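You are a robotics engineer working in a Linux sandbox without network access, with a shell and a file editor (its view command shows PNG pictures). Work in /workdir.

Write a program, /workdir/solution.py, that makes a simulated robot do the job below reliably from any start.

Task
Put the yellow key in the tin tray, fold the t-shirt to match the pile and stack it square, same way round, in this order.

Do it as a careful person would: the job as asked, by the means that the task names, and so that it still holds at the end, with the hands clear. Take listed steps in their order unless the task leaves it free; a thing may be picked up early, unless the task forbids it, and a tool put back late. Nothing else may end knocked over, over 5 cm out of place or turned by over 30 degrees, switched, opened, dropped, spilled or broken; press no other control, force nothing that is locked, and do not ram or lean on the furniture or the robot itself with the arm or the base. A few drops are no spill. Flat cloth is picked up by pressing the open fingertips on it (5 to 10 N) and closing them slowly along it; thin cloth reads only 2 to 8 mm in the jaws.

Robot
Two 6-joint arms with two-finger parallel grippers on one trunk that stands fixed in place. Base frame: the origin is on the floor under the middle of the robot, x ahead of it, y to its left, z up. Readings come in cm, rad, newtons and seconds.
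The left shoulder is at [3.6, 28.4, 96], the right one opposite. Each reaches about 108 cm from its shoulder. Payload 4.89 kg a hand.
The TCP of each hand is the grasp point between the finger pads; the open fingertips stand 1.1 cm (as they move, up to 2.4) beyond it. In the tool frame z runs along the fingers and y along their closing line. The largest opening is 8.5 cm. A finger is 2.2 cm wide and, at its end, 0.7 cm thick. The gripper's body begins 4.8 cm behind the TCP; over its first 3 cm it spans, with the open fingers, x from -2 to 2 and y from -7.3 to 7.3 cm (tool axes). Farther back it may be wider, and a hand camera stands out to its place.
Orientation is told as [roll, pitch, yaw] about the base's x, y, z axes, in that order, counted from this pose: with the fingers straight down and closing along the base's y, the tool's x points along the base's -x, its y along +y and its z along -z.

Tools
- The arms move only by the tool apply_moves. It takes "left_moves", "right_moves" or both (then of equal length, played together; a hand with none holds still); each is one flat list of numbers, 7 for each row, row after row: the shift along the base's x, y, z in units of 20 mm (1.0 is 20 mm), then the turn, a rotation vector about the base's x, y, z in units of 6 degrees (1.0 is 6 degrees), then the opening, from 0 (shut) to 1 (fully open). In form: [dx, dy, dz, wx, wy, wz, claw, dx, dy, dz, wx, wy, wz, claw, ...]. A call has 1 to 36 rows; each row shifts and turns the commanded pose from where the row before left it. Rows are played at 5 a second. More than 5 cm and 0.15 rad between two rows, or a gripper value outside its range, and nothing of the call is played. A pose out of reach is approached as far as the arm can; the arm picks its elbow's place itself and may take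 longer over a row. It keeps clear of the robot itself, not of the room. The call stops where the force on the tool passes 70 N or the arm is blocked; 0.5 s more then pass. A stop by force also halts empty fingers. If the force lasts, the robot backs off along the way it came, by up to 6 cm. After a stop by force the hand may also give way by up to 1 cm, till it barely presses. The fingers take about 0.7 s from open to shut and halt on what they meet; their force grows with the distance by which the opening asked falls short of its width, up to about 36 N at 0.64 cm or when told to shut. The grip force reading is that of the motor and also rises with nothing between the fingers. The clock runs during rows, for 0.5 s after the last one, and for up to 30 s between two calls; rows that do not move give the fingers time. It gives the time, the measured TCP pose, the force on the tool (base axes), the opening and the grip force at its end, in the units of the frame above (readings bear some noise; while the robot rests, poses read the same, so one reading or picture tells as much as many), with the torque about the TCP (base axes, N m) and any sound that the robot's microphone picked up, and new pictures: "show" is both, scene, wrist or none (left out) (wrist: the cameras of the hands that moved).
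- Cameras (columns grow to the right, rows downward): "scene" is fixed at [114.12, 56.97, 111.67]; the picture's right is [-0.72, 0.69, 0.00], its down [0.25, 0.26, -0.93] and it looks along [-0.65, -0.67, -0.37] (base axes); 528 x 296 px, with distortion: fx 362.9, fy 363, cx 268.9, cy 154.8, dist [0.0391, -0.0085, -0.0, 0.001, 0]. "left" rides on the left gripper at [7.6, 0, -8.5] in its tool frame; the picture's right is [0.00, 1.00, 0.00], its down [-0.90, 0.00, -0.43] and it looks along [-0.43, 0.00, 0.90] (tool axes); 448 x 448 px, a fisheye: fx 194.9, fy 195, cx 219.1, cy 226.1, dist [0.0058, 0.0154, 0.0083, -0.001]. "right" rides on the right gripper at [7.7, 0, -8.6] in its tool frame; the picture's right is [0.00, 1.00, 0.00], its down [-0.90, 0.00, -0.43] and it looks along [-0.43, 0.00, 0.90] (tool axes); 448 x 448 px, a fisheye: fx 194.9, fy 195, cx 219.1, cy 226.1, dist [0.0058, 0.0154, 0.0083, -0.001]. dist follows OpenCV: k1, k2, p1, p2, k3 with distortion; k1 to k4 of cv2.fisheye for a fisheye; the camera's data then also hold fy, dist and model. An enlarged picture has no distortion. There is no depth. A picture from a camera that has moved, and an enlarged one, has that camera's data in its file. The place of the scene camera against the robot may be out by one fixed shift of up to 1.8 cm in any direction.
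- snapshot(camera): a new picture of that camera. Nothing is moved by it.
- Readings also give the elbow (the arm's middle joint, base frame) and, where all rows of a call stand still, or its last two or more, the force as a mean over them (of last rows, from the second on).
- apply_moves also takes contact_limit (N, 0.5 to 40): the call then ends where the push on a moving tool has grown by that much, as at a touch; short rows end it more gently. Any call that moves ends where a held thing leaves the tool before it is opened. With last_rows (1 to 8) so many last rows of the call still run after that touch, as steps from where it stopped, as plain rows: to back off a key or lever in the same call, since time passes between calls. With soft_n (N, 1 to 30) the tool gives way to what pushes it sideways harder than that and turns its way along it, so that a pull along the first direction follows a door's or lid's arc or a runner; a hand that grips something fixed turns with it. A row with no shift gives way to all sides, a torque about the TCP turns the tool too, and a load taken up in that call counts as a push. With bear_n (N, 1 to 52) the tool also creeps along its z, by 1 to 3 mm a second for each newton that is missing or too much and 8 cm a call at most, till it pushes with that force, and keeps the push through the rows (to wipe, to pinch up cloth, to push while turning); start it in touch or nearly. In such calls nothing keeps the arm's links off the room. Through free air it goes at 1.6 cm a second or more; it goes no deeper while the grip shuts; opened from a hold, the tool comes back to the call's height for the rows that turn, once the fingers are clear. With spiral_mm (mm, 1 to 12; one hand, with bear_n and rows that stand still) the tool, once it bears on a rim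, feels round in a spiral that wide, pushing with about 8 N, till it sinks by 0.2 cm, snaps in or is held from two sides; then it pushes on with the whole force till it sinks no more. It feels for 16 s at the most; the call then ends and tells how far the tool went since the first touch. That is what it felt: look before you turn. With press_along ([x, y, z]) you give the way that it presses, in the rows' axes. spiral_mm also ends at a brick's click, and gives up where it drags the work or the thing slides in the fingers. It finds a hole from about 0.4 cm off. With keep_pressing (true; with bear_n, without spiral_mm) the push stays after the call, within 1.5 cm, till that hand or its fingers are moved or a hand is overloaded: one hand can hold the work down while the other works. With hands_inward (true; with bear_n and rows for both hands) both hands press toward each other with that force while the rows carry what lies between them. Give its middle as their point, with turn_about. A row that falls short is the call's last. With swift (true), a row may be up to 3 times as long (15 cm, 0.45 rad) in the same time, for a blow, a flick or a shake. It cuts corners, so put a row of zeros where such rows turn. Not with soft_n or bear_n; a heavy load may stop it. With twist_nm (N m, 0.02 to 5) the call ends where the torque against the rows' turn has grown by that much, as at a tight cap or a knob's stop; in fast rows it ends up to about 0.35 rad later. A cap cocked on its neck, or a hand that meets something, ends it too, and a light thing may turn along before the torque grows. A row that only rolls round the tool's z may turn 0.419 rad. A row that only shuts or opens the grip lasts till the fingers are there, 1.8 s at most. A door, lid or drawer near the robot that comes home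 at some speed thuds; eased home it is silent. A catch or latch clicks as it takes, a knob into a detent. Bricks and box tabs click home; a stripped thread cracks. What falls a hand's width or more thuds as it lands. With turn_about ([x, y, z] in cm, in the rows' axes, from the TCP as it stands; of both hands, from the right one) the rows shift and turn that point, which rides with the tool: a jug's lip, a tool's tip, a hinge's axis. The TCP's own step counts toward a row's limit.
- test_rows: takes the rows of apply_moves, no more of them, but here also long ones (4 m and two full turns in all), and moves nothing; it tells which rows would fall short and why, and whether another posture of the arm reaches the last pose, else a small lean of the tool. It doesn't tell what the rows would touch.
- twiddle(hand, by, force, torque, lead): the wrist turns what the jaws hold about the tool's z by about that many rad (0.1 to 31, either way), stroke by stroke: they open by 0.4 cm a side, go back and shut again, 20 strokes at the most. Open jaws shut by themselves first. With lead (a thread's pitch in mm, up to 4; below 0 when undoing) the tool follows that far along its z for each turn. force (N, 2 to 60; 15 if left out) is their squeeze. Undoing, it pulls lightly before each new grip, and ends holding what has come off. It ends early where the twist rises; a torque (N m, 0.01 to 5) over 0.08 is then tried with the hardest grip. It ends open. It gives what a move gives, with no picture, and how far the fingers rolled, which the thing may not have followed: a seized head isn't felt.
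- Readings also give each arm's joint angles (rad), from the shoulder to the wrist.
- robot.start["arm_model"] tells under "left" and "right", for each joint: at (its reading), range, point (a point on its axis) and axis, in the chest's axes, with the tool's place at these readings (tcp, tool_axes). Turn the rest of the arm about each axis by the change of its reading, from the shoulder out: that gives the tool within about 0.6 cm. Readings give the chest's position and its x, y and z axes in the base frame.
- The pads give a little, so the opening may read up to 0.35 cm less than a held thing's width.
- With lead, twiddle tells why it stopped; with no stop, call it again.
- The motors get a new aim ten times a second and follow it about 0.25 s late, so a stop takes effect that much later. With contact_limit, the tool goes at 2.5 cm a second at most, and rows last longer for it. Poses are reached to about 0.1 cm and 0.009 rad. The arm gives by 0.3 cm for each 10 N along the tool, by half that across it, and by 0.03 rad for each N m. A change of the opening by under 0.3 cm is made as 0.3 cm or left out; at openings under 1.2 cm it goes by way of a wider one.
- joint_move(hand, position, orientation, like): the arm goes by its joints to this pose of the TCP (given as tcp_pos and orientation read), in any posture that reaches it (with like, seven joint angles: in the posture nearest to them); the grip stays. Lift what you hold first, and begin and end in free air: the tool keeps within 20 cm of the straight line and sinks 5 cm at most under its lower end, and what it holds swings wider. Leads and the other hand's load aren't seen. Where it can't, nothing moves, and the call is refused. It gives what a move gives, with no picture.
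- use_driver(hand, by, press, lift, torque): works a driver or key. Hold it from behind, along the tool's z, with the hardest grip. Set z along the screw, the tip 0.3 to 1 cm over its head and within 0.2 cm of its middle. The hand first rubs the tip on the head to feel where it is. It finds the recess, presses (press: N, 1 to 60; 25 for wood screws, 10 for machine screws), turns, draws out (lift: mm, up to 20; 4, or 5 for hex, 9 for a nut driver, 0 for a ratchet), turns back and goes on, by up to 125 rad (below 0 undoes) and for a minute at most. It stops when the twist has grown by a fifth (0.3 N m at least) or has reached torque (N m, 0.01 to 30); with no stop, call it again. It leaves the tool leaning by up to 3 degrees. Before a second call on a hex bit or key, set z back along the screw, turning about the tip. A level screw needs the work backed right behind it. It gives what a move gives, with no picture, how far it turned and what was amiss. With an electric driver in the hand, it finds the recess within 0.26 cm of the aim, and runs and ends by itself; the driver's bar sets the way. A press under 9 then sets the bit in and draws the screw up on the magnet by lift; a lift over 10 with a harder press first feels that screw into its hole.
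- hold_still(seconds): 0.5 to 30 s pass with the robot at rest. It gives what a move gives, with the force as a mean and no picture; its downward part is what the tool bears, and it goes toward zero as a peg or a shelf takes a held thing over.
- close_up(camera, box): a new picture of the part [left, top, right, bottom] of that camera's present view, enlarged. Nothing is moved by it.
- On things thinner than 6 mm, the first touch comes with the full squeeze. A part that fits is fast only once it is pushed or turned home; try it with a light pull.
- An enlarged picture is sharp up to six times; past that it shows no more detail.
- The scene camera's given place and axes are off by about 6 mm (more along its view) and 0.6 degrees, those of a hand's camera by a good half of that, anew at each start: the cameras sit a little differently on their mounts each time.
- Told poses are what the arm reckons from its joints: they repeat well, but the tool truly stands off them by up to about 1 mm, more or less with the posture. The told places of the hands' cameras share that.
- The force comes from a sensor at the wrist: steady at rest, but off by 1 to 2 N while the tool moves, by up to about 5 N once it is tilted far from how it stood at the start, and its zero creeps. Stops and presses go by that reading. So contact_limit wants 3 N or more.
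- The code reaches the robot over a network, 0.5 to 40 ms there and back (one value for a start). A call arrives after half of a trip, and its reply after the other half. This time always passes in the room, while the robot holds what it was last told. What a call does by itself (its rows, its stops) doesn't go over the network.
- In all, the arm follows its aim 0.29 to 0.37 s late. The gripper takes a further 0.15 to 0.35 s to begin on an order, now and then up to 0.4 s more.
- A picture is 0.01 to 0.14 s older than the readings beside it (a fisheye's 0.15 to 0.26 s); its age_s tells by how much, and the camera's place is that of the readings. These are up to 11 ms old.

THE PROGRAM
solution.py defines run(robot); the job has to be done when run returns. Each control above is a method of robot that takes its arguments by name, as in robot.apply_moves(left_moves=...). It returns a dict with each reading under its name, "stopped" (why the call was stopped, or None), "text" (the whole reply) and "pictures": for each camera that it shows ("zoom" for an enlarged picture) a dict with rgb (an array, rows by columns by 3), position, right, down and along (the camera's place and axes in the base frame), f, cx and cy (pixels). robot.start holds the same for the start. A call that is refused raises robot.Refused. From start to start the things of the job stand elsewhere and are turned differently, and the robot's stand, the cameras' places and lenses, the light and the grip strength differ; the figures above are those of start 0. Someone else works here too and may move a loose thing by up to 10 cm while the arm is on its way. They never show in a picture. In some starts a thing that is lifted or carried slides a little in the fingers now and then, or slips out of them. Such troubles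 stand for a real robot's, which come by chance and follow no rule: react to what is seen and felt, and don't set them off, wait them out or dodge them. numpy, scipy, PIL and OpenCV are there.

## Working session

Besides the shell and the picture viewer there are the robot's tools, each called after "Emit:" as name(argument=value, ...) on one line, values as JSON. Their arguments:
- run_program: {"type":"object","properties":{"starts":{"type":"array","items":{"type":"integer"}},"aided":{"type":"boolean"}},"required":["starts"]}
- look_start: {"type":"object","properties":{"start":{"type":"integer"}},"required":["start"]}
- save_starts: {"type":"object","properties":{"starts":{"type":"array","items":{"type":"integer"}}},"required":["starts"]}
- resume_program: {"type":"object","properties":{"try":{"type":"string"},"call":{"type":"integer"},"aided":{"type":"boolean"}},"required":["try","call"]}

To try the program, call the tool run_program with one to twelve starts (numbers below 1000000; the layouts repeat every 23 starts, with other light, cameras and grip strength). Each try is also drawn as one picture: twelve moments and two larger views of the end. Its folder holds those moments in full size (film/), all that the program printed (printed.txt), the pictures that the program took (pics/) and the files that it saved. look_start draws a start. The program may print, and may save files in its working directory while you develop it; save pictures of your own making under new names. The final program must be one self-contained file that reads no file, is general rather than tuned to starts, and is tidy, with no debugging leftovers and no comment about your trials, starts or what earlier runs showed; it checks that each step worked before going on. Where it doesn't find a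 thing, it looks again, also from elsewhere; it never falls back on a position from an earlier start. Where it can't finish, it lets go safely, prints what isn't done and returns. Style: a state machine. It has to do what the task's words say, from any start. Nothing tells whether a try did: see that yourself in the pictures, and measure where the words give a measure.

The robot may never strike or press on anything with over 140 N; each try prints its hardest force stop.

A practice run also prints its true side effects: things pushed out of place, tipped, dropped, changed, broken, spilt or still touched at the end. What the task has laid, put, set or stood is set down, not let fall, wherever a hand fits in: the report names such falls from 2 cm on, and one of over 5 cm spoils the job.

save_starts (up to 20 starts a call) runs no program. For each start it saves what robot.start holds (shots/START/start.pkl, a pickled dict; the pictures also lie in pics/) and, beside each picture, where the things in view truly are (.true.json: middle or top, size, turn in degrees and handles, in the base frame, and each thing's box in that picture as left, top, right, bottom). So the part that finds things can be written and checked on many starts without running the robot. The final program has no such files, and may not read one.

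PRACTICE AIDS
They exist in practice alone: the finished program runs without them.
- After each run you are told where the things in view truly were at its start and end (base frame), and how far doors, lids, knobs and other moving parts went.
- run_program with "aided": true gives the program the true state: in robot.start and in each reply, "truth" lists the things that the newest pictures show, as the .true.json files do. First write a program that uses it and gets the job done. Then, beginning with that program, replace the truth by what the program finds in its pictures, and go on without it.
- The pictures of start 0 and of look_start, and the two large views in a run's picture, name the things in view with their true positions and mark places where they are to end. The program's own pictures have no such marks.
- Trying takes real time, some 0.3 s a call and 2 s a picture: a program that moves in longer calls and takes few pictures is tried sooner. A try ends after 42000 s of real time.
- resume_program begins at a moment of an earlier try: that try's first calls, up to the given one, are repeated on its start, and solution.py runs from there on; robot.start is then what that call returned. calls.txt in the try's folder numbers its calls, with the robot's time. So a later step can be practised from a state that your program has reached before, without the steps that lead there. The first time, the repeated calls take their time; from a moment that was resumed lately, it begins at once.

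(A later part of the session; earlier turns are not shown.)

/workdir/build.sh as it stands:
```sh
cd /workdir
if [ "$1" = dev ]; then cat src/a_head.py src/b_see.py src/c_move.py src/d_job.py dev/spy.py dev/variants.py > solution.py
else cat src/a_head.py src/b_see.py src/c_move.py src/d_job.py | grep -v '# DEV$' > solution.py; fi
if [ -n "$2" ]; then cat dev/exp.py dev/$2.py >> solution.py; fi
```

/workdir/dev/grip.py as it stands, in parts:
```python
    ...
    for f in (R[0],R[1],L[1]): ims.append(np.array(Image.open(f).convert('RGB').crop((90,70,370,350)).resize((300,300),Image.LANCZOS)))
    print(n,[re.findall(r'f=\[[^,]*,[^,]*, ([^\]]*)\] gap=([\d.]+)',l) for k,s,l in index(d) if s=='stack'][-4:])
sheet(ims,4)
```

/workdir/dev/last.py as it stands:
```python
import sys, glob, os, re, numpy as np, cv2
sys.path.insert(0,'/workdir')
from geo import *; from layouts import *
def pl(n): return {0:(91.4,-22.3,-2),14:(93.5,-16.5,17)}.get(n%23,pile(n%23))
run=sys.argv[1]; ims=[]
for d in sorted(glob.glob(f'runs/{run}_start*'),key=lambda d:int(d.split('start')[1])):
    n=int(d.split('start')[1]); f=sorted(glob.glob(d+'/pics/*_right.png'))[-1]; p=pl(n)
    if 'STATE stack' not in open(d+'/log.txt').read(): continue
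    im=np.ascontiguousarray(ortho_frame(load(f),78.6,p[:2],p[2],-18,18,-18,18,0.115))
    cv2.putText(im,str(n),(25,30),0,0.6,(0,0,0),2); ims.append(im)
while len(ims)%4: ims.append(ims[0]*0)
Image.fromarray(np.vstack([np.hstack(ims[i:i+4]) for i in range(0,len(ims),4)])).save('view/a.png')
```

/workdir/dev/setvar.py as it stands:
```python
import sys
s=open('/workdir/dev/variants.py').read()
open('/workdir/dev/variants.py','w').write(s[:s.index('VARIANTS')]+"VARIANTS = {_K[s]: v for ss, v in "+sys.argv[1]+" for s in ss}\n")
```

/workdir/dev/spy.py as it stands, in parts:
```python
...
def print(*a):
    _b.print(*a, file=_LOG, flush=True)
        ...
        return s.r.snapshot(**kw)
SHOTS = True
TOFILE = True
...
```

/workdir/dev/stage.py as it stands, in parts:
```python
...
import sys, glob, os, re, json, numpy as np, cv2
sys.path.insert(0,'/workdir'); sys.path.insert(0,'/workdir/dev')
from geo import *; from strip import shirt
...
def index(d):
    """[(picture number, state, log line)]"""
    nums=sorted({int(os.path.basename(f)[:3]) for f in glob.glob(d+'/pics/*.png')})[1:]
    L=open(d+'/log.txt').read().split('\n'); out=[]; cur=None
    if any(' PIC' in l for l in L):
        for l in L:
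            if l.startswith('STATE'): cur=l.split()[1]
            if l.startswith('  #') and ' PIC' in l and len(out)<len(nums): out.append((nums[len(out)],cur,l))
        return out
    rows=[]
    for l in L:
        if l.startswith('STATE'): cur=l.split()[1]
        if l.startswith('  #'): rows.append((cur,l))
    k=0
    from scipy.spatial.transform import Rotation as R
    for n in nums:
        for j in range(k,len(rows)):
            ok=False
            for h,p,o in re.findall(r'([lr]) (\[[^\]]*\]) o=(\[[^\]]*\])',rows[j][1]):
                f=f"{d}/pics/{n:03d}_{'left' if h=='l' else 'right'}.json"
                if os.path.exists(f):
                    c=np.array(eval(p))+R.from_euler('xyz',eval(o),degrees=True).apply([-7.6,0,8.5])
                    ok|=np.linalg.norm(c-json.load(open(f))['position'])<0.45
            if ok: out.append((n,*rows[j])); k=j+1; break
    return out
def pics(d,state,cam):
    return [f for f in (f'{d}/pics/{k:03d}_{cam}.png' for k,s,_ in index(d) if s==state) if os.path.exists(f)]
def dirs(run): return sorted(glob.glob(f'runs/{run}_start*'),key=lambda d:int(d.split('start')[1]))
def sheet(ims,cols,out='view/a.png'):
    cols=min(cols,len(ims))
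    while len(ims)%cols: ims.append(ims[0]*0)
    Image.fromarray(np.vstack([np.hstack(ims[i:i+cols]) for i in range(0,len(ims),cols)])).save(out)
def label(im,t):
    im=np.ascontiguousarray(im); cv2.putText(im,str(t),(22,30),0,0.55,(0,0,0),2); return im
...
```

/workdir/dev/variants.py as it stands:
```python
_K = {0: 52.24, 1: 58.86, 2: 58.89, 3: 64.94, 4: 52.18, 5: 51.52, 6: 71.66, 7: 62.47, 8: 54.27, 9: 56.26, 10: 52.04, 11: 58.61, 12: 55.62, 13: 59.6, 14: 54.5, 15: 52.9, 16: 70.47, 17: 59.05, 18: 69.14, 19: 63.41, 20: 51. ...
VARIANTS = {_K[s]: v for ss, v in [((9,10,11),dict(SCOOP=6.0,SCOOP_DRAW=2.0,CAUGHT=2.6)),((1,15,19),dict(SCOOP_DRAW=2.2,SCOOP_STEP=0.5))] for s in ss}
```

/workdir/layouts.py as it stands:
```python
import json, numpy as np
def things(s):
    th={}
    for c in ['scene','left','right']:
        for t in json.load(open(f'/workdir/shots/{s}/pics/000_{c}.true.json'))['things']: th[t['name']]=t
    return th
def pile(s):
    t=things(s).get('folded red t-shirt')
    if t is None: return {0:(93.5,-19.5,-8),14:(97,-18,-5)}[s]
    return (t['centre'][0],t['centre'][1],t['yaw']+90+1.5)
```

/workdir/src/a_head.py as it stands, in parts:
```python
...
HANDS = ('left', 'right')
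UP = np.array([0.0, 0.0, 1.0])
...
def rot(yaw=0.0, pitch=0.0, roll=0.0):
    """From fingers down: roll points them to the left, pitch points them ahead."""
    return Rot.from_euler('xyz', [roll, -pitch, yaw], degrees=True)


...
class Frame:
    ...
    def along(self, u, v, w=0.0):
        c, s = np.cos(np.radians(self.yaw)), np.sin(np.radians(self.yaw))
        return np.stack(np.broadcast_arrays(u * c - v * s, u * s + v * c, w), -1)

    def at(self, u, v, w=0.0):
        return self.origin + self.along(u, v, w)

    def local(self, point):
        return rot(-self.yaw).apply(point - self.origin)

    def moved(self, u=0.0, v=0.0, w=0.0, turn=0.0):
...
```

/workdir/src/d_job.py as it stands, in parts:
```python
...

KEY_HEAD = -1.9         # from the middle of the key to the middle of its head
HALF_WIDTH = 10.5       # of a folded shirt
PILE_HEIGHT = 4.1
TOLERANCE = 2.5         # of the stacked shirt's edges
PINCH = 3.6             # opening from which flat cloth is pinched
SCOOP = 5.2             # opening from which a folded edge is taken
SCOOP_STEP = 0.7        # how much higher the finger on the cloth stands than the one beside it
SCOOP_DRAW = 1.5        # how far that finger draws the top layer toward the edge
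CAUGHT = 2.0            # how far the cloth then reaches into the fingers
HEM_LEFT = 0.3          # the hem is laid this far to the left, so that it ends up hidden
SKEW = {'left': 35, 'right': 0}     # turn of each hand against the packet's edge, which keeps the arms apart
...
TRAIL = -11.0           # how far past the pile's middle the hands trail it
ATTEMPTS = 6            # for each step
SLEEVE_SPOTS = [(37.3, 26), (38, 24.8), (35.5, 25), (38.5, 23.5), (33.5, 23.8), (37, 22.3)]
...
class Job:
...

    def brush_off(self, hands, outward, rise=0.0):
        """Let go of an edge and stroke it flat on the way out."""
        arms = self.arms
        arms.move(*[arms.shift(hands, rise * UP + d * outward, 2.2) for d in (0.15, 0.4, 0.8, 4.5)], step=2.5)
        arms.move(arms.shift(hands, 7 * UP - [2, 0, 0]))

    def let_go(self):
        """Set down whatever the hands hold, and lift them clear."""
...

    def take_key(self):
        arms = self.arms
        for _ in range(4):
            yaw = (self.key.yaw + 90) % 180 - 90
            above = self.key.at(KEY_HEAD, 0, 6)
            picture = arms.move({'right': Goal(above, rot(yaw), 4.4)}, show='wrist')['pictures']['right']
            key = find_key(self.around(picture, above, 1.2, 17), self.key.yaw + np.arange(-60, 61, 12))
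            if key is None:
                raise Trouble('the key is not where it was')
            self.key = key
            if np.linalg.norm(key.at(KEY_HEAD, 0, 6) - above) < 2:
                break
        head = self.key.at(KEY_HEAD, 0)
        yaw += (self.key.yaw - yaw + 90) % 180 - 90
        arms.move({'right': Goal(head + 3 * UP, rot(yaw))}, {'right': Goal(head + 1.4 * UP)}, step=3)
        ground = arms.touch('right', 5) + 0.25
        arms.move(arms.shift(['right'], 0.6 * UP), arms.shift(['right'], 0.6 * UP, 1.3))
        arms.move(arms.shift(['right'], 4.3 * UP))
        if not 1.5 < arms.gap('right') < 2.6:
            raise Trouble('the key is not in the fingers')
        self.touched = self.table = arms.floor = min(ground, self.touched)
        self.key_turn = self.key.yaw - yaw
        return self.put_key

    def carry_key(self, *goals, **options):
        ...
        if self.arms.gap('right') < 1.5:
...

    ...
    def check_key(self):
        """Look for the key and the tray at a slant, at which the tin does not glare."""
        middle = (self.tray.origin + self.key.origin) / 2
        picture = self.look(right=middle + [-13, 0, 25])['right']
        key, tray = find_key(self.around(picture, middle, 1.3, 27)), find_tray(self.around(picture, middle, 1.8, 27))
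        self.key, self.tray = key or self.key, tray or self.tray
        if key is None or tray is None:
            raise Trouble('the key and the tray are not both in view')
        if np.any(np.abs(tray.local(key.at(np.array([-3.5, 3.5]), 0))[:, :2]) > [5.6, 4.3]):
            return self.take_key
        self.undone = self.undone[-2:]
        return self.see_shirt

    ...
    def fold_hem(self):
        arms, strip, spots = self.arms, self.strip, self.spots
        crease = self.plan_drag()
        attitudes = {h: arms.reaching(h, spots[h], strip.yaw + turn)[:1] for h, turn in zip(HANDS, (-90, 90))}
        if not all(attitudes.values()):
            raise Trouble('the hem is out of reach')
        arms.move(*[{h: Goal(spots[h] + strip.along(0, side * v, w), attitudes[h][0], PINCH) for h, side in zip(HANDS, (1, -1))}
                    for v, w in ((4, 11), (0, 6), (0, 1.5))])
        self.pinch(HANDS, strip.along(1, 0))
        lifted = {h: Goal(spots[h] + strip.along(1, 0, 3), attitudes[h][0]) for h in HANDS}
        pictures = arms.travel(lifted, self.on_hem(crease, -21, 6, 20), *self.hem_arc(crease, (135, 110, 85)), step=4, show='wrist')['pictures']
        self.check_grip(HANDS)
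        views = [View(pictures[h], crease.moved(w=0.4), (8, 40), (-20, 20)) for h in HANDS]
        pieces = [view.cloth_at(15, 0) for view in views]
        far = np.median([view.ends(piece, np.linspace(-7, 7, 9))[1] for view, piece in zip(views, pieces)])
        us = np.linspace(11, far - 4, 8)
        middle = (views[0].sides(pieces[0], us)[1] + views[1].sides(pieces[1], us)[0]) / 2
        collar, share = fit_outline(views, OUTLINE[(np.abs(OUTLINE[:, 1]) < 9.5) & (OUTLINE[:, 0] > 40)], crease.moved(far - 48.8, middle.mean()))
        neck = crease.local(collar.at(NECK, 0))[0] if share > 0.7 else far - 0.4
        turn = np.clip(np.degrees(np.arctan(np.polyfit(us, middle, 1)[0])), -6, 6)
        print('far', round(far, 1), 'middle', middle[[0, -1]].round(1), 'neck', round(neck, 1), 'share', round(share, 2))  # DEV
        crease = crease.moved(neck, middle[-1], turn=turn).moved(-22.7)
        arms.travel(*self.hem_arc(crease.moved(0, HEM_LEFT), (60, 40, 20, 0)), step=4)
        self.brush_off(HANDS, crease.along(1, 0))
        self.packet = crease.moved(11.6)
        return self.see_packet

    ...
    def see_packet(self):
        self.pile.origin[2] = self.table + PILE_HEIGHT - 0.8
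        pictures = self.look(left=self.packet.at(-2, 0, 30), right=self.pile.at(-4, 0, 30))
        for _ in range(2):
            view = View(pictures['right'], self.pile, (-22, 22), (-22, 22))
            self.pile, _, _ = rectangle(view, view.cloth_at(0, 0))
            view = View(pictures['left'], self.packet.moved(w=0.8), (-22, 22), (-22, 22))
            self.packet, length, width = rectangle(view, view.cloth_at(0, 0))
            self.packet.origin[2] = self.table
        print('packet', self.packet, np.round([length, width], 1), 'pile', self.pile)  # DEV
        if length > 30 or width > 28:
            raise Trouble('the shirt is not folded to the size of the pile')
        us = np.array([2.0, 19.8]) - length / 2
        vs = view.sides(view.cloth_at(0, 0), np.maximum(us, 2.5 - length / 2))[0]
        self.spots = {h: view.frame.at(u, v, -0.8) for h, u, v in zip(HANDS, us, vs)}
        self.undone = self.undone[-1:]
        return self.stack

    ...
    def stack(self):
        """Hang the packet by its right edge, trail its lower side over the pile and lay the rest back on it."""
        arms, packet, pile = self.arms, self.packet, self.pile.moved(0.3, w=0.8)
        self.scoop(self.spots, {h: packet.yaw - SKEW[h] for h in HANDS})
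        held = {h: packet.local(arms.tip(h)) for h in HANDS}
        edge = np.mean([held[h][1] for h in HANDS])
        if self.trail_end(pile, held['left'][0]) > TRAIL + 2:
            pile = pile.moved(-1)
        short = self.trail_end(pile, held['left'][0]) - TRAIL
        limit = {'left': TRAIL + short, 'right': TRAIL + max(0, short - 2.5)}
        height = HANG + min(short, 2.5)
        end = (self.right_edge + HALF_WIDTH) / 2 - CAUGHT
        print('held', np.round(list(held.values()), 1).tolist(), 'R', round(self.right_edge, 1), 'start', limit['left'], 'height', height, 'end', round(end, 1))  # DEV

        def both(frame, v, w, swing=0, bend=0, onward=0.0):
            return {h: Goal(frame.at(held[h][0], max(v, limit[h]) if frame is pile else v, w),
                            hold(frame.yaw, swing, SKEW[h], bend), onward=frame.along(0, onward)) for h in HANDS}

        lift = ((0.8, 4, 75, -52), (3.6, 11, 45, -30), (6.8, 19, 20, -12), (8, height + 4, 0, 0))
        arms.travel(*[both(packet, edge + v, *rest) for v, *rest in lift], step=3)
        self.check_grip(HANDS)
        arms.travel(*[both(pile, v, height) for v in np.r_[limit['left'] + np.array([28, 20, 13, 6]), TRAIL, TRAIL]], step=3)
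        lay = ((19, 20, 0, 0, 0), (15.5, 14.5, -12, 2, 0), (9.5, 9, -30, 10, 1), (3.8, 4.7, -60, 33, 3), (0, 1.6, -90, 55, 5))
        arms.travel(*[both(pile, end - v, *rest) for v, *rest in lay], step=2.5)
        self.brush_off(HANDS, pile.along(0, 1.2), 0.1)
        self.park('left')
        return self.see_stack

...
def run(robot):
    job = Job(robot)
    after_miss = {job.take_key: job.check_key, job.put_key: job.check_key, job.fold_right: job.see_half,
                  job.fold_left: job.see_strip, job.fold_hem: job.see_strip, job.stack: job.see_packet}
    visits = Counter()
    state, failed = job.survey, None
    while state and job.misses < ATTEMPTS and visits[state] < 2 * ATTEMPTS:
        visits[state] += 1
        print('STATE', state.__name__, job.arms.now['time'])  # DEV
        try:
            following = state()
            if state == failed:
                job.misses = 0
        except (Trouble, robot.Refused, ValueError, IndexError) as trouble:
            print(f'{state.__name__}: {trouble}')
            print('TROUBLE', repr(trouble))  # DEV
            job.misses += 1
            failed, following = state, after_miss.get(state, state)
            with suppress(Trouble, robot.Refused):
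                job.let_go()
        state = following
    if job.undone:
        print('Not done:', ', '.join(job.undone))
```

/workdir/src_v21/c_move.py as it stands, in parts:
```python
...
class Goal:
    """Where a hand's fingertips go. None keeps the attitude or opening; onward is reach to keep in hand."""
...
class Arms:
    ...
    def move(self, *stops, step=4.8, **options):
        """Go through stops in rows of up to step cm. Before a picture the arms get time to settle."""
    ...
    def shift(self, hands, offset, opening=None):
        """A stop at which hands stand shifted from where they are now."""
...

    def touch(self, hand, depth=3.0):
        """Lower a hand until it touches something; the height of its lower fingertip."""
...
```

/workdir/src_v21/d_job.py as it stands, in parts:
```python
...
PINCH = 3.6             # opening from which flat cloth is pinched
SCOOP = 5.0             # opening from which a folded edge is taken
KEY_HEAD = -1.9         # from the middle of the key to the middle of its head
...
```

```bash
cd /workdir; cat > dev/brief.py <<'E'
import sys; sys.path.insert(0,'/workdir/dev')
from stage import *
for d in dirs(sys.argv[1]):
    t=open(d+'/log.txt').read()
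    r=[re.findall(r'f=\[[^,]*,[^,]*, ([^\]]*)\] gap=([\d.]+)',l) for k,s,l in index(d) if s=='stack'][-4:]
    g='L %s>%s R %s>%s'%(r[0][0][1],r[1][0][1],r[0][1][1],r[1][1][1]) if len(r)>3 and len(r[0])>1 else ''
    print(d[d.index('start')+5:],g,' '.join(re.findall(r'\nheld.*?( R .*)',t)+re.findall(r'\n(offset.*|\w+: .*|Not done.*|Traceback)',t))[:400].replace(', ',','),'SHORT' if 'SHORT' in t else '')
E
python3 dev/brief.py 025; python3 dev/last.py 025
```

```text
0 L 0.45>0.45 R 0.66>0.63  R 10.0 start -11.0 height 25.0 end 8.2 offset -1.1 outline [[-10.8,11.8],[-10.0,10.0]] 
1 L 0.59>0.53 R 0.59>0.59  R 10.3 start -11.0 height 25.0 end 8.4 offset 0.0 outline [[-11.8,11.6],[-10.4,11.8]] 
2 L 0.76>0.68 R 0.64>0.56  R 11.5 start -11.0 height 25.0 end 9.0 offset -1.5 outline [[-11.0,11.1],[-9.8,10.0]] 
3 L 0.67>0.64 R 0.45>0.45  R 11.4 start -11.0 height 25.0 end 9.0 offset -0.5 outline [[-12.0,11.8],[-10.0,10.6]] 
5 L 0.72>0.65 R 0.77>0.65  R 10.1 start -11.0 height 25.0 end 8.3 offset 1.3 outline [[-11.2,12.4],[-9.0,11.8]] 
7 L 0.68>0.68 R 0.72>0.72  R 9.7 start -11.0 height 25.0 end 8.1 offset -0.1 outline [[-10.8,12.0],[-11.1,10.4]] 
9 L 0.81>0.76 R 0.76>0.73  R 11.1 start -11.0 height 25.0 end 8.2 offset 0.8 outline [[-10.6,11.6],[-9.8,11.4]] 
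10 L 0.68>0.68 R 0.96>0.96  R 9.7 start -11.0 height 25.0 end 7.5 see_stack: the shirt does not lie front up see_stack: the shirt does not lie front up see_stack: the shirt does not lie front up see_stack: the shirt does not lie front up see_stack: the shirt does not lie front up see_stack: the shirt does not lie front up Not done: stack it square on the pile 
11 L 0.67>0.64 R 0.81>0.81  R 9.6 start -11.0 height 25.0 end 7.4 offset 4.6 outline [[-11.6,10.8],[-9.2,12.8]] see_stack: the shirt does not lie square on the pile offset 4.7 outline [[-11.6,10.8],[-9.0,13.4]] see_stack: the shirt does not lie square on the pile offset 4.6 outline [[-11.6,10.8],[-10.0,12.2]] see_stack: the shirt does not lie square on the pile offset 4.6 outline [[-11.8,10.6],[-9.0,13.2]] see_s 
14 L 0.81>0.71 R 0.59>0.47  R 10.5 start -11.0 height 25.0 end 8.5 offset -1.3 outline [[-12.0,11.4],[-11.2,9.4]] 
15  put_key: the key has slipped out of the fingers take_key: the key is not in the fingers take_key: the key is not in the fingers take_key: the key is not in the fingers take_key: the key is not in the fingers take_key: the key is not in the fingers Not done: put the key in the tray,fold the t-shirt,stack it square on the pile 
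19 L 0.68>0.64 R 0.84>0.76  R 10.1 start -11.0 height 25.0 end 8.3 offset -0.3 outline [[-11.2,11.8],[-10.6,10.2]] 
```

View /workdir/view/a.png

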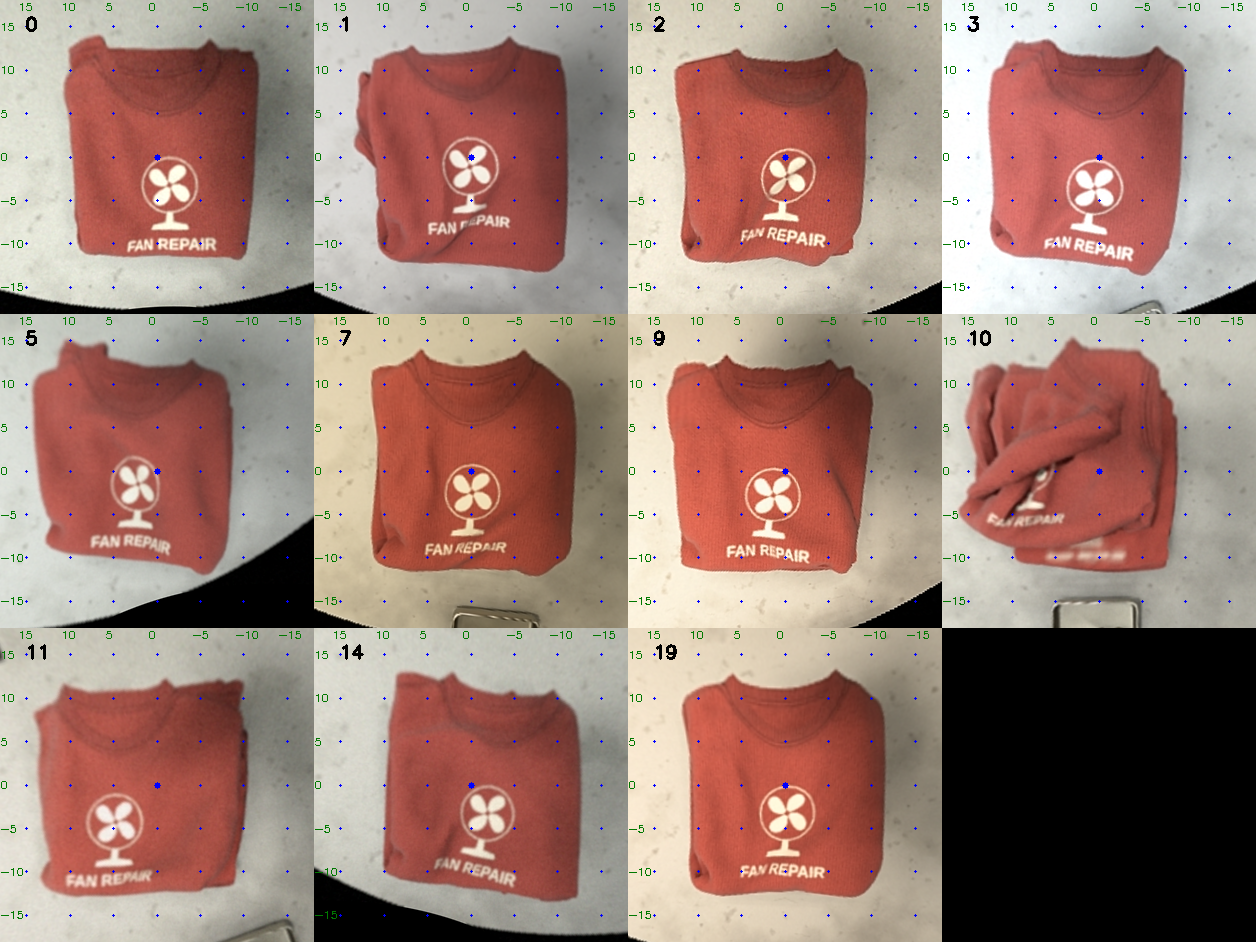

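```bash
cd /workdir; for s in 10 11 7; do grep -B5 -m1 'STATE see_stack' runs/025_start$s/log.txt | cut -c1-200|head -5; done; sed -n 3,32p runs/025_start15/log.txt | cut -c1-170; python3 - <<'E'
import sys; sys.path.insert(0,'/workdir/dev')
from stage import *
ims=[]
for n in (10,11):
    d=f'runs/025_start{n}'
    for c in ('left','right'):
        for f in pics(d,'stack',c)[-4:][::3]: ims.append(label(np.array(Image.open(f).convert('RGB').crop((70,50,390,370)).resize((330,330),Image.LANCZOS)),f'{n} {c}'))
for f in sorted(glob.glob('runs/025_start15/pics/*_right.png'))[3:7]: ims.append(label(np.array(Image.open(f).convert('RGB').crop((90,60,350,320)).resize((330,330),Image.LANCZOS)),f[-13:-10]))
sheet(ims,4)
E
```

```text
  #44 t=105.6 real=258 l [75.3, -32.1, 104.8] o=[-21, -41, 14] f=[3.7, -0.6, 0.1] gap=0.68 gf=24.6 | r [92.6, -32.3, 105.5] o=[0, -8, 1] f=[-1.1, 0.3, 0.3] gap=0.96 gf=30.8   PIC
  #45 t=109.7 real=238 l [75.8, -13.0, 81.8] o=[-35, 0, 36] f=[2.7, -0.8, 0.9] gap=0.68 gf=24.8 | r [92.1, -13.0, 82.0] o=[-19, -12, -1] f=[-2.3, 0.0, 0.3] gap=0.96 gf=31.0   PIC
  #46 t=111.3 real=92 l [75.7, -7.6, 81.8] o=[-35, 0, 36] f=[-0.4, -0.7, -0.6] gap=2.16 gf=0.0 | r [92.1, -7.7, 82.1] o=[-19, -12, -1] f=[0.0, 1.2, 0.1] gap=2.24 gf=0.2   
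  #47 t=112.4 real=40 l [73.7, -7.6, 88.8] o=[-35, 0, 36] f=[0.4, -0.8, 0.1] gap=2.16 gf=0.1 | r [90.1, -7.7, 89.0] o=[-19, -12, -1] f=[-0.2, 0.8, -0.5] gap=2.28 gf=0.7   
  #48 t=115.6 real=78 l [56.0, 48.0, 100.5] o=[0, 0, 0] f=[0.9, -0.8, 0.1] gap=2.16 gf=0.0   
  #44 t=108.5 real=306 l [72.4, -25.3, 105.1] o=[0, -35, -20] f=[1.1, -1.0, 0.9] gap=0.64 gf=31.2 | r [88.7, -31.2, 105.6] o=[0, 0, -20] f=[-1.5, 0.8, -0.4] gap=0.75 gf=40.3   PIC
  #45 t=112.7 real=126 l [79.7, -7.1, 81.8] o=[-36, 0, 15] f=[2.8, -1.5, 1.3] gap=0.64 gf=31.6 | r [94.2, -13.5, 82.2] o=[-4, -22, -26] f=[-4.4, -0.6, 4.1] gap=0.75 gf=40.6   PIC
  #46 t=114.4 real=43 l [81.4, -2.1, 81.9] o=[-35, 0, 15] f=[-0.3, -0.2, 0.6] gap=2.15 gf=0.1 | r [96.0, -8.3, 82.1] o=[-3, -22, -27] f=[-0.4, 0.8, 0.3] gap=2.2 gf=0.5   
  #47 t=115.6 real=21 l [79.4, -2.1, 88.9] o=[-35, 0, 15] f=[-0.1, 0.1, 0.8] gap=2.15 gf=0.1 | r [94.0, -8.3, 89.1] o=[-3, -22, -27] f=[-0.1, 0.8, 0.4] gap=2.15 gf=0.0   
  #48 t=118.7 real=14 l [56.0, 48.0, 100.4] o=[0, 0, 0] f=[0.0, 0.2, -0.2] gap=2.15 gf=0.0   
  #44 t=108.9 real=248 l [73.8, -28.6, 105.0] o=[-11, -38, 12] f=[0.5, -0.9, -0.9] gap=0.68 gf=25.5 | r [91.1, -27.2, 105.6] o=[-1, -4, 6] f=[-0.7, -0.4, -0.7] gap=0.72 gf=18.0   PIC
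  #45 t=112.8 real=327 l [72.3, -8.6, 81.6] o=[-41, 0, 41] f=[1.2, -0.6, -0.2] gap=0.65 gf=24.6 | r [88.8, -7.3, 82.0] o=[-24, -13, 5] f=[-1.1, -1.6, 1.7] gap=0.72 gf=18.2   PIC
  #46 t=114.6 real=41 l [71.8, -3.2, 81.7] o=[-41, 0, 41] f=[-0.3, -0.6, -0.6] gap=2.17 gf=0.1 | r [88.3, -1.9, 82.0] o=[-24, -13, 5] f=[0.6, 0.4, -0.3] gap=2.2 gf=0.1   
  #47 t=115.6 real=6 l [69.9, -3.2, 88.6] o=[-41, 0, 41] f=[-0.3, -0.1, -1.1] gap=2.17 gf=0.1 | r [86.3, -1.9, 88.9] o=[-24, -13, 5] f=[0.7, 0.2, -0.7] gap=2.2 gf=0.1   
  #48 t=118.6 real=5 l [56.0, 47.9, 100.6] o=[0, 0, 0] f=[0.0, -0.2, 0.0] gap=2.17 gf=0.0   
  #1 t=2.5 real=7 l [77.1, 32.0, 110.9] o=[0, -10, 0] f=[-0.2, -0.4, 0.0] gap=8.51 gf=0.1 | r [75.1, -16.0, 104.9] o=[0, -10, 0] f=[-0.7, 0.0, 0.0] gap=8.51 gf=0.0   PIC
STATE take_key 2.5
  #2 t=7.3 real=10 r [61.3, -10.1, 83.6] o=[0, 0, -68] f=[-0.1, -0.1, 0.4] gap=4.42 gf=0.1   PIC
  #3 t=8.7 real=3 r [61.7, -10.0, 78.9] o=[0, 0, -69] f=[0.0, -0.3, 0.2] gap=4.42 gf=0.0   
  #4 t=10.7 real=5 r [61.8, -10.0, 76.2] o=[0, 0, -69] f=[-0.3, 0.1, 1.2] gap=4.42 gf=0.2 STOP stopped in row 8 (right hand): the force on the tool changed by as much as 
  #5 t=13.0 real=7 r [61.8, -10.0, 76.8] o=[0, 0, -69] f=[-0.4, -0.1, -0.6] gap=1.89 gf=20.2   
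  #6 t=13.8 real=4 r [61.7, -10.0, 81.1] o=[0, 0, -69] f=[-0.3, 0.3, -0.6] gap=1.89 gf=19.4   
STATE put_key 13.8
  #7 t=15.3 real=6 r [59.4, -27.7, 81.3] o=[0, 0, -90] f=[0.4, 0.0, -0.3] gap=1.25 gf=0.0 STOP stopped in row 7 (right hand): the held thing left the tool; the commanded 
put_key: the key has slipped out of the fingers
TROUBLE Trouble('the key has slipped out of the fingers')
  #8 t=16.5 real=3 r [57.4, -27.8, 93.3] o=[0, 0, -90] f=[0.1, 0.1, -0.2] gap=1.28 gf=0.1   
STATE check_key 16.5
  #9 t=19.9 real=8 r [60.1, -10.5, 93.4] o=[0, -10, 0] f=[-0.5, 0.6, 0.6] gap=8.51 gf=0.0   PIC
STATE take_key 19.9
  #10 t=23.8 real=9 r [56.5, -30.0, 83.8] o=[0, 0, -48] f=[0.0, 0.6, 0.4] gap=4.45 gf=0.1   PIC
  #11 t=25.1 real=5 r [56.7, -29.7, 79.0] o=[0, 0, -45] f=[-0.4, 0.1, 0.5] gap=4.45 gf=0.0   
  #12 t=26.3 real=4 r [56.8, -29.7, 78.4] o=[0, 0, -45] f=[-0.3, -0.2, 1.2] gap=4.45 gf=0.3 STOP stopped in row 4 (right hand): the force on the tool changed by as much a
  #13 t=27.8 real=3 r [56.7, -29.7, 78.9] o=[0, 0, -45] f=[-0.3, -0.4, -0.4] gap=1.31 gf=0.0   
  #14 t=28.6 real=2 r [56.7, -29.7, 83.3] o=[0, 0, -45] f=[-0.1, -0.1, -0.6] gap=1.31 gf=0.0   
take_key: the key is not in the fingers
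TROUBLE Trouble('the key is not in the fingers')
  #15 t=29.8 real=3 r [54.6, -29.8, 95.3] o=[0, 0, -45] f=[-0.2, 0.2, -0.7] gap=1.31 gf=0.0   
STATE check_key 29.8
  #16 t=32.2 real=8 r [53.5, -32.1, 93.6] o=[0, -10, 0] f=[0.1, 0.6, 0.5] gap=8.51 gf=0.1   PIC
STATE take_key 32.2
  #17 t=36.0 real=10 r [56.2, -30.1, 83.7] o=[0, 0, -48] f=[-0.2, -0.3, 0.5] gap=4.45 gf=0.2   PIC
  #18 t=37.4 real=3 r [56.8, -29.7, 79.0] o=[0, 0, -45] f=[-0.3, 0.4, 0.5] gap=4.45 gf=0.2   
  #19 t=38.6 real=4 r [56.8, -29.7, 78.4] o=[0, 0, -45] f=[-0.1, 0.1, 0.6] gap=4.45 gf=0.5 STOP stopped in row 3 (right hand): the force on the tool changed by as much as
  #20 t=40.2 real=5 r [56.8, -29.7, 79.0] o=[0, 0, -45] f=[-0.2, -0.1, -0.6] gap=1.34 gf=0.0   
```

View /workdir/view/a.png

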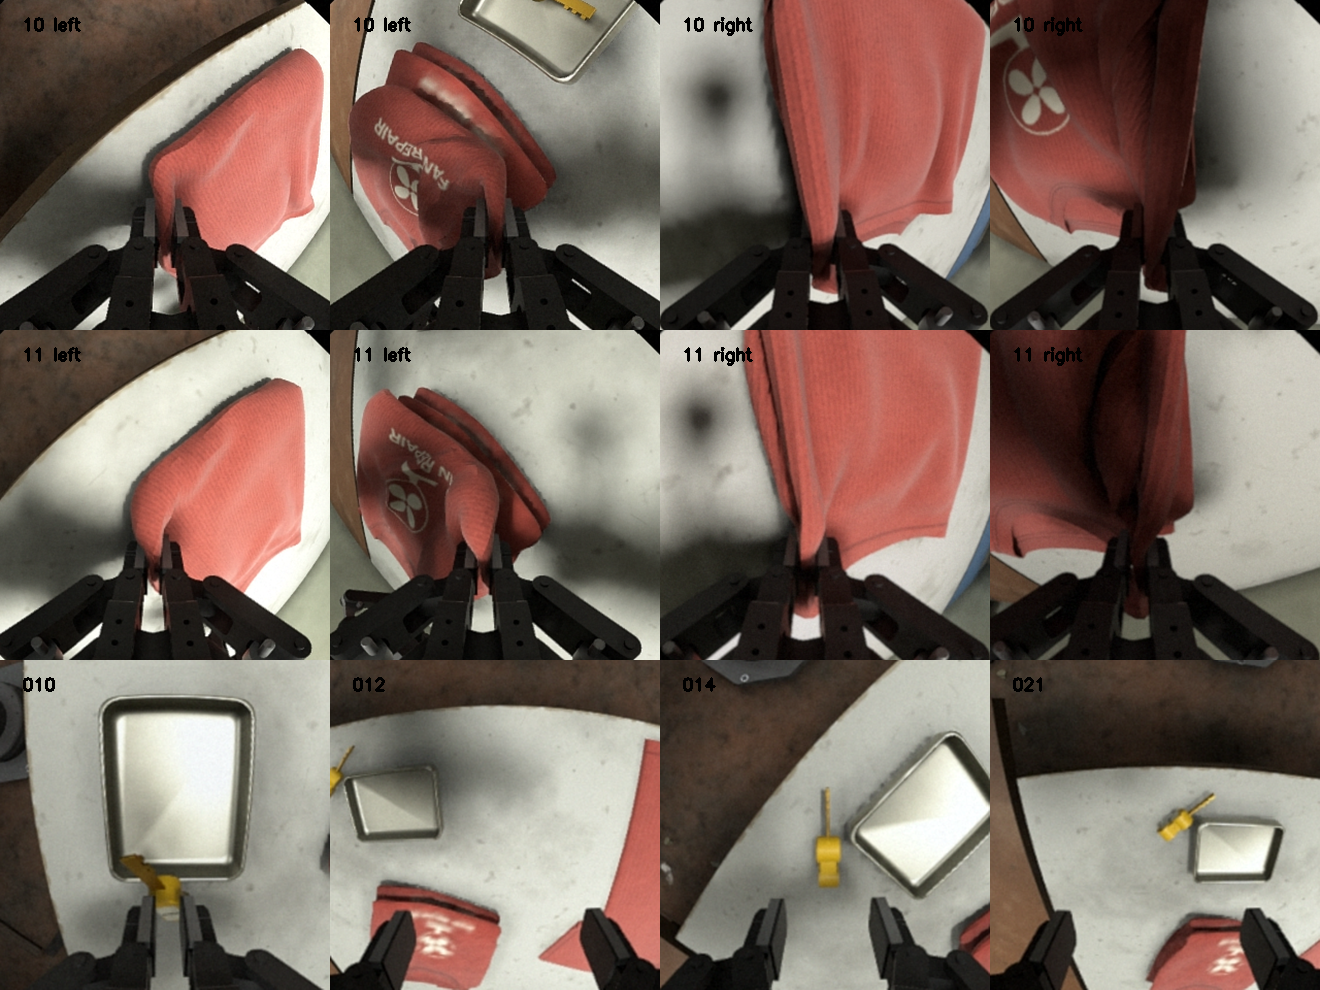

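```bash
cd /workdir; python3 - <<'E'
from PIL import Image
a=Image.open('runs/025_start5/film.png').convert('RGB'); print(a.size)
ims=[Image.open(f'runs/025_start{n}/film.png').convert('RGB') for n in (5,2)]
w,h=a.size
W=Image.new('RGB',(w,2*int(h*0.42)))
for i,im in enumerate(ims): W.paste(im.crop((0,h-int(h*0.42),w,h)),(0,i*int(h*0.42)))
W.save('view/a.png')
E
sed -n 1,14p runs/025_start15/calls.txt
```

```text
(1280, 1000)
1 0.1 s test_rows
2 2.5 s apply_moves
3 7.3 s apply_moves
4 8.7 s apply_moves
5 10.7 s apply_moves
6 13.0 s apply_moves
7 13.8 s apply_moves
8 15.3 s apply_moves
9 16.5 s apply_moves
10 19.9 s apply_moves
11 23.8 s apply_moves
12 25.1 s apply_moves
13 26.3 s apply_moves
14 27.8 s apply_moves
```

View /workdir/view/a.png

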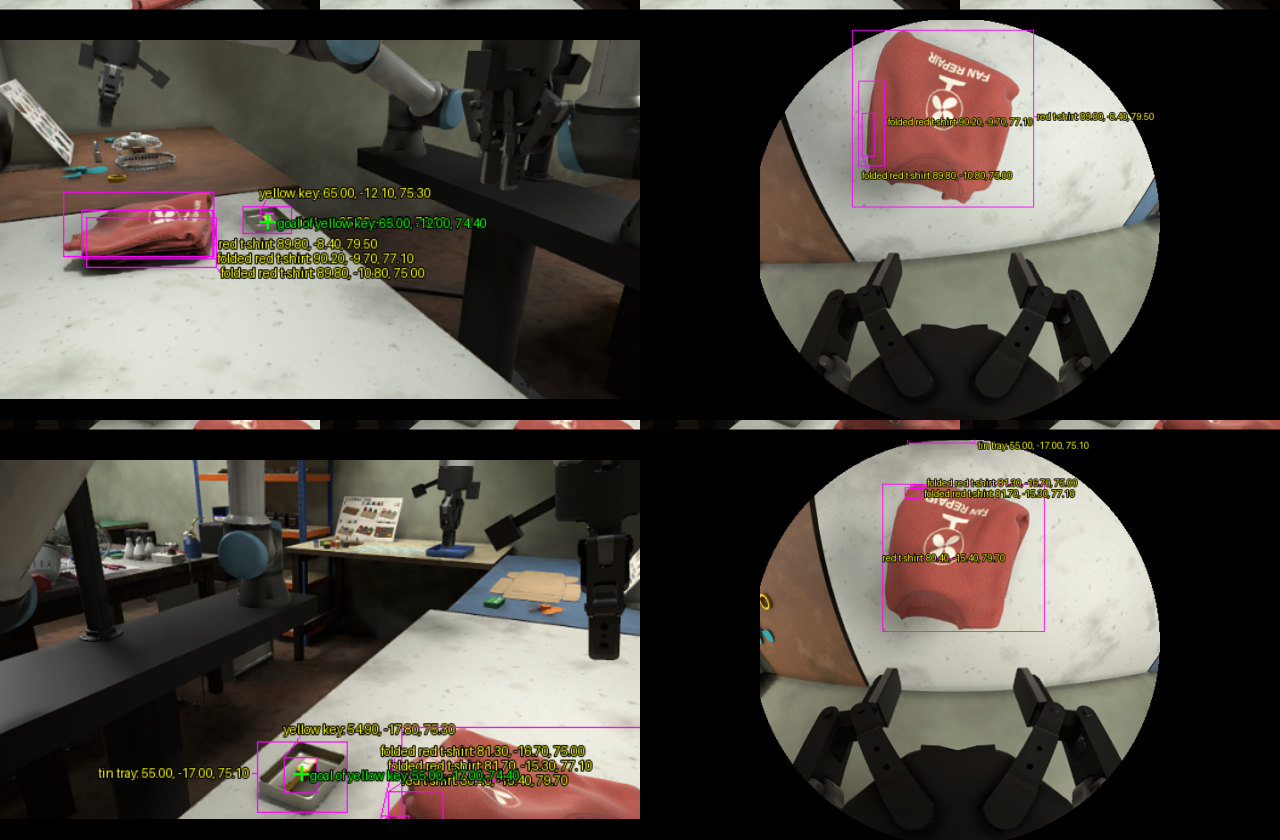

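```bash
cd /workdir; python3 - <<'E'
s=open('src/d_job.py').read()
def rep(a,b):
    global s
    assert s.count(a)==1,a
    s=s.replace(a,b)
rep("KEY_HEAD = -1.9         # from the middle of the key to the middle of its head\n","""KEY_HEAD = -1.9         # from the middle of the key to the middle of its head
KEY_OPENING = 3.8
TRAY = np.array([5.5, 4.25])        # half its length and width
""")
rep("SCOOP = 5.2 ","SCOOP = 5.0 ")
rep("CAUGHT = 2.0 ","CAUGHT = 1.9 ")
rep(".moved(-22.7)",".moved(-HEM_SHORT - 22.7)")
rep("HEM_LEFT = 0.3 ","HEM_SHORT = 0.9\nHEM_LEFT = 0.3 ")
rep("[2.0, 19.8]","[2.0, 19.6]")
rep("def brush_off(self, hands, outward, rise=0.0):","def brush_off(self, hands, outward, rise=0.0, opening=2.2):")
rep("d * outward, 2.2)","d * outward, opening)")
rep("self.brush_off(HANDS, pile.along(0, 1.2), 0.1)","self.brush_off(HANDS, pile.along(0, 1.2), 0.1, RELEASE)")
rep("ATTEMPTS = 6 ","RELEASE = 3.4\nATTEMPTS = 6 ")
rep("Goal(above, rot(yaw), 4.4)","Goal(above, rot(yaw), KEY_OPENING)")
rep("""        yaw += (self.key.yaw - yaw + 90) % 180 - 90
        arms.move({'right': Goal(head + 3 * UP, rot(yaw))}, {'right': Goal(head + 1.4 * UP)}, step=3)
        ground = arms.touch('right', 5) + 0.25
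""","""        if self.finger_room(self.key) < 0:
            return self.free_key
        yaw += (self.key.yaw - yaw + 90) % 180 - 90
        arms.move({'right': Goal(head + 3 * UP, rot(yaw))}, {'right': Goal(head + 1.8 * UP)}, step=3)
        ground = arms.touch('right', 5) + 0.25
        if ground > self.table + 1.5:
            arms.move(arms.shift(['right'], 3 * UP))
            return self.free_key
""")
rep("    def take_key(self):\n","""    def finger_room(self, key):
        \"\"\"The room between the tray's wall and the open fingers around the head of a key.\"\"\"
        def past_rim(points):
            uv = np.abs(self.tray.local(points.reshape(-1, 3))[:, :2]) - TRAY
            return np.linalg.norm(np.maximum(uv, 0), axis=1) + np.minimum(uv.max(1), 0)

        pads = past_rim(key.at(KEY_HEAD + np.array([[-1.1], [0], [1.1]]), np.array([-1, 1]) * (KEY_OPENING / 2 + 0.8)))
        return pads.min() if past_rim(self.key.at(KEY_HEAD, 0))[0] > 0 else -pads.max() - 0.6

    def free_key(self):
        \"\"\"Press the shut fingers on the key's head and draw it away from the tray's wall.\"\"\"
        arms, key = self.arms, self.key
        u, v = max(((2.2 * np.cos(a), 2.2 * np.sin(a)) for a in np.radians(range(0, 360, 30))),
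                   key=lambda way: self.finger_room(key.moved(*way)))
        arms.move(*[{'right': Goal(key.at(KEY_HEAD, 0, w), None, 0)} for w in (4, 3, 2)], step=2)
        arms.touch('right')
        arms.move(arms.shift(['right'], -0.1 * UP), arms.shift(['right'], key.along(u, v, -0.1)), step=0.6)
        arms.move(arms.shift(['right'], 5 * UP))
        return self.check_key

    def take_key(self):
""")
rep("> [5.6, 4.3]):","> TRAY + 0.1):")
rep("""    after_miss = {job.take_key: job.check_key, job.put_key: job.check_key, job.fold_right: job.see_half,
                  job.fold_left: job.see_strip, job.fold_hem: job.see_strip, job.stack: job.see_packet}
""","""    after_miss = {job.take_key: job.check_key, job.free_key: job.check_key, job.put_key: job.check_key,
                  job.fold_right: job.see_half, job.fold_left: job.see_strip, job.fold_hem: job.see_strip,
                  job.stack: job.see_packet}
""")
open('src/d_job.py','w').write(s)
E
cat > dev/x5.py <<'E'
def experiment(job, arms):
    import types
    state = job.survey
    def until_shirt(state):
        for _ in range(14):
            print('STATE', state.__name__, job.key and (job.key.origin.round(1), round(job.key.yaw), round(job.finger_room(job.key), 1)))
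            try: state = state()
            except Trouble as t: print('TROUBLE', t); job.let_go(); state = job.check_key
            if state == job.see_shirt: return
    until_shirt(job.survey)
    for u, v, turn in ((0, 5.6, 0), (6.9, 0, 90)):
        job.take_key()
        spot = job.tray.moved(u, v, turn=turn)
        yaw = (spot.yaw + 90) % 180 - 90
        head = np.array([*spot.origin[:2], job.table])
        job.carry_key(Goal(head + 4.8 * UP, rot(yaw)), Goal(head + 2.6 * UP)); 
        job.carry_key(Goal(head + 2.5 * UP)); arms.move(arms.shift(['right'], 0 * UP, 2.6)); arms.move(arms.shift(['right'], 0 * UP, 2.6), arms.shift(['right'], 6 * UP))
        job.key = spot
        until_shirt(job.check_key)
E
python3 dev/setvar.py "[]"; sh build.sh dev; python3 dev/mock2.py q 15; sed -i 's/^SHOTS = True/SHOTS = True/' dev/spy.py; sh build.sh dev x5
```

```text
15 t 99 {'reachl': (-0.1, 21), 'cam': (8.6, 40), 'j6': (76.0, 48), 'x': (30.4, 56), 'reachr': (0.5, 91), 'apart': (1.9, 70)} ['[ 37.3 -26.    0. ] [-0. -4.  1.]', '[37.3 26.   0. ] [0. 0. 1.]', 'start -11.0 height 25.0 end 8.7'] packet [66. 25.  1.]
```

Emit:
resume_program(try="025_start15", call=9)

```text
start 15: the program ran to its end; ended at 119 s after 50 calls; force stops 0; side effects: none; picture: runs/026_start15/film.png
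truly, at the start (base frame, cm): yellow key middle [60.9, -8.1, 74.9], turned 20.0 degrees; key tray top [60.0, -22.0, 74.4], turned -90.0 degrees; red t-shirt middle [77.4, 25.1, 74.2], its own corners (two of the hem, then the upper outer ends) [[51.9, 6.2, 74.2], [51.0, 42.7, 74.3], [89.4, 52.9, 74.3], [90.8, -2.0, 74.3]], the middle of its top edge [99.8, 25.7, 74.2], 100% lying open; tin tray middle [60.0, -22.0, 75.1], turned -90.0 degrees; folded red t-shirt middle [85.4, -21.5, 77.1], turned -107.0 degrees; folded red t-shirt middle [85.0, -22.4, 75.0], turned -109.0 degrees
truly, at the end (base frame, cm): yellow key middle [59.9, -21.6, 75.3], turned -180.0 degrees; key tray top [59.9, -22.0, 74.4], turned -90.0 degrees; red t-shirt middle [77.4, 25.1, 74.2], its own corners (two of the hem, then the upper outer ends) [[51.9, 6.2, 74.2], [51.0, 42.7, 74.3], [89.4, 52.9, 74.3], [90.8, -2.0, 74.3]], the middle of its top edge [99.8, 25.7, 74.2], 100% lying open; tin tray middle [59.9, -22.0, 75.1], turned -90.0 degrees; folded red t-shirt middle [85.4, -21.5, 77.1], turned -107.0 degrees; folded red t-shirt middle [85.0, -22.4, 75.0], turned -109.0 degrees
```

```bash
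cd /workdir; grep -v 'PIC$' runs/026*/log.txt | grep 'STATE\|TROUBLE\|STOP\|Error\|File' | cut -c1-110
```

```text
STATE survey None
STATE take_key (array([ 55.2, -28.8,  75.2]), 132, np.float64(0.1))
STATE free_key (array([ 55.3, -28.4,  75.2]), 135, np.float64(-0.4))
STATE check_key (array([ 55.3, -28.4,  75.2]), 135, np.float64(-0.4))
STATE take_key (array([ 55.7, -30.6,  75.3]), 135, np.float64(2.2))
  #10 t=39.6 real=4 r [57.2, -31.8, 76.3] o=[0, 0, -45] f=[-0.8, 0.2, 1.3] gap=3.81 gf=0.4 STOP stopped in row
STATE put_key (array([ 55.9, -30.5,  75.2]), 135, np.float64(2.1))
  #15 t=48.0 real=4 r [60.2, -23.5, 77.2] o=[0, 0, -90] f=[-0.1, 0.3, 1.0] gap=1.73 gf=19.2 STOP stopped in ro
STATE check_key (array([ 60.1, -21.6,  76. ]), -90, np.float64(0.9))
  #20 t=61.2 real=5 r [60.2, -23.6, 76.7] o=[0, 0, -90] f=[-0.2, 0.7, 1.1] gap=3.81 gf=0.5 STOP stopped in row
STATE check_key (array([ 65.3, -21.6,  76. ]), -88, np.float64(-1.3))
STATE take_key (array([ 64.9, -19.5,  75.5]), 105, np.float64(-0.7))
STATE free_key (array([ 65.4, -19.5,  75.4]), 102, np.float64(-0.2))
STATE check_key (array([ 65.4, -19.5,  75.4]), 102, np.float64(-0.2))
STATE take_key (array([ 66.8, -19.1,  75.5]), 105, np.float64(0.4))
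  #36 t=93.1 real=4 r [67.8, -21.0, 76.3] o=[0, 0, -78] f=[-0.2, 0.0, 1.8] gap=3.81 gf=0.0 STOP stopped in row
STATE put_key (array([ 67.5, -19.2,  75.4]), 102, np.float64(1.0))
  #41 t=101.0 real=4 r [60.0, -23.6, 77.4] o=[0, 0, -90] f=[-0.5, 0.0, 1.3] gap=1.89 gf=18.2 STOP stopped in r
STATE check_key (array([ 60. , -21.7,  76. ]), -90, np.float64(0.9))
STATE check_key (array([ 59.4, -28.6,  76. ]), 2, np.float64(-1.3))
```

```bash
cd /workdir; sh build.sh dev
```

```text
(no output)
```

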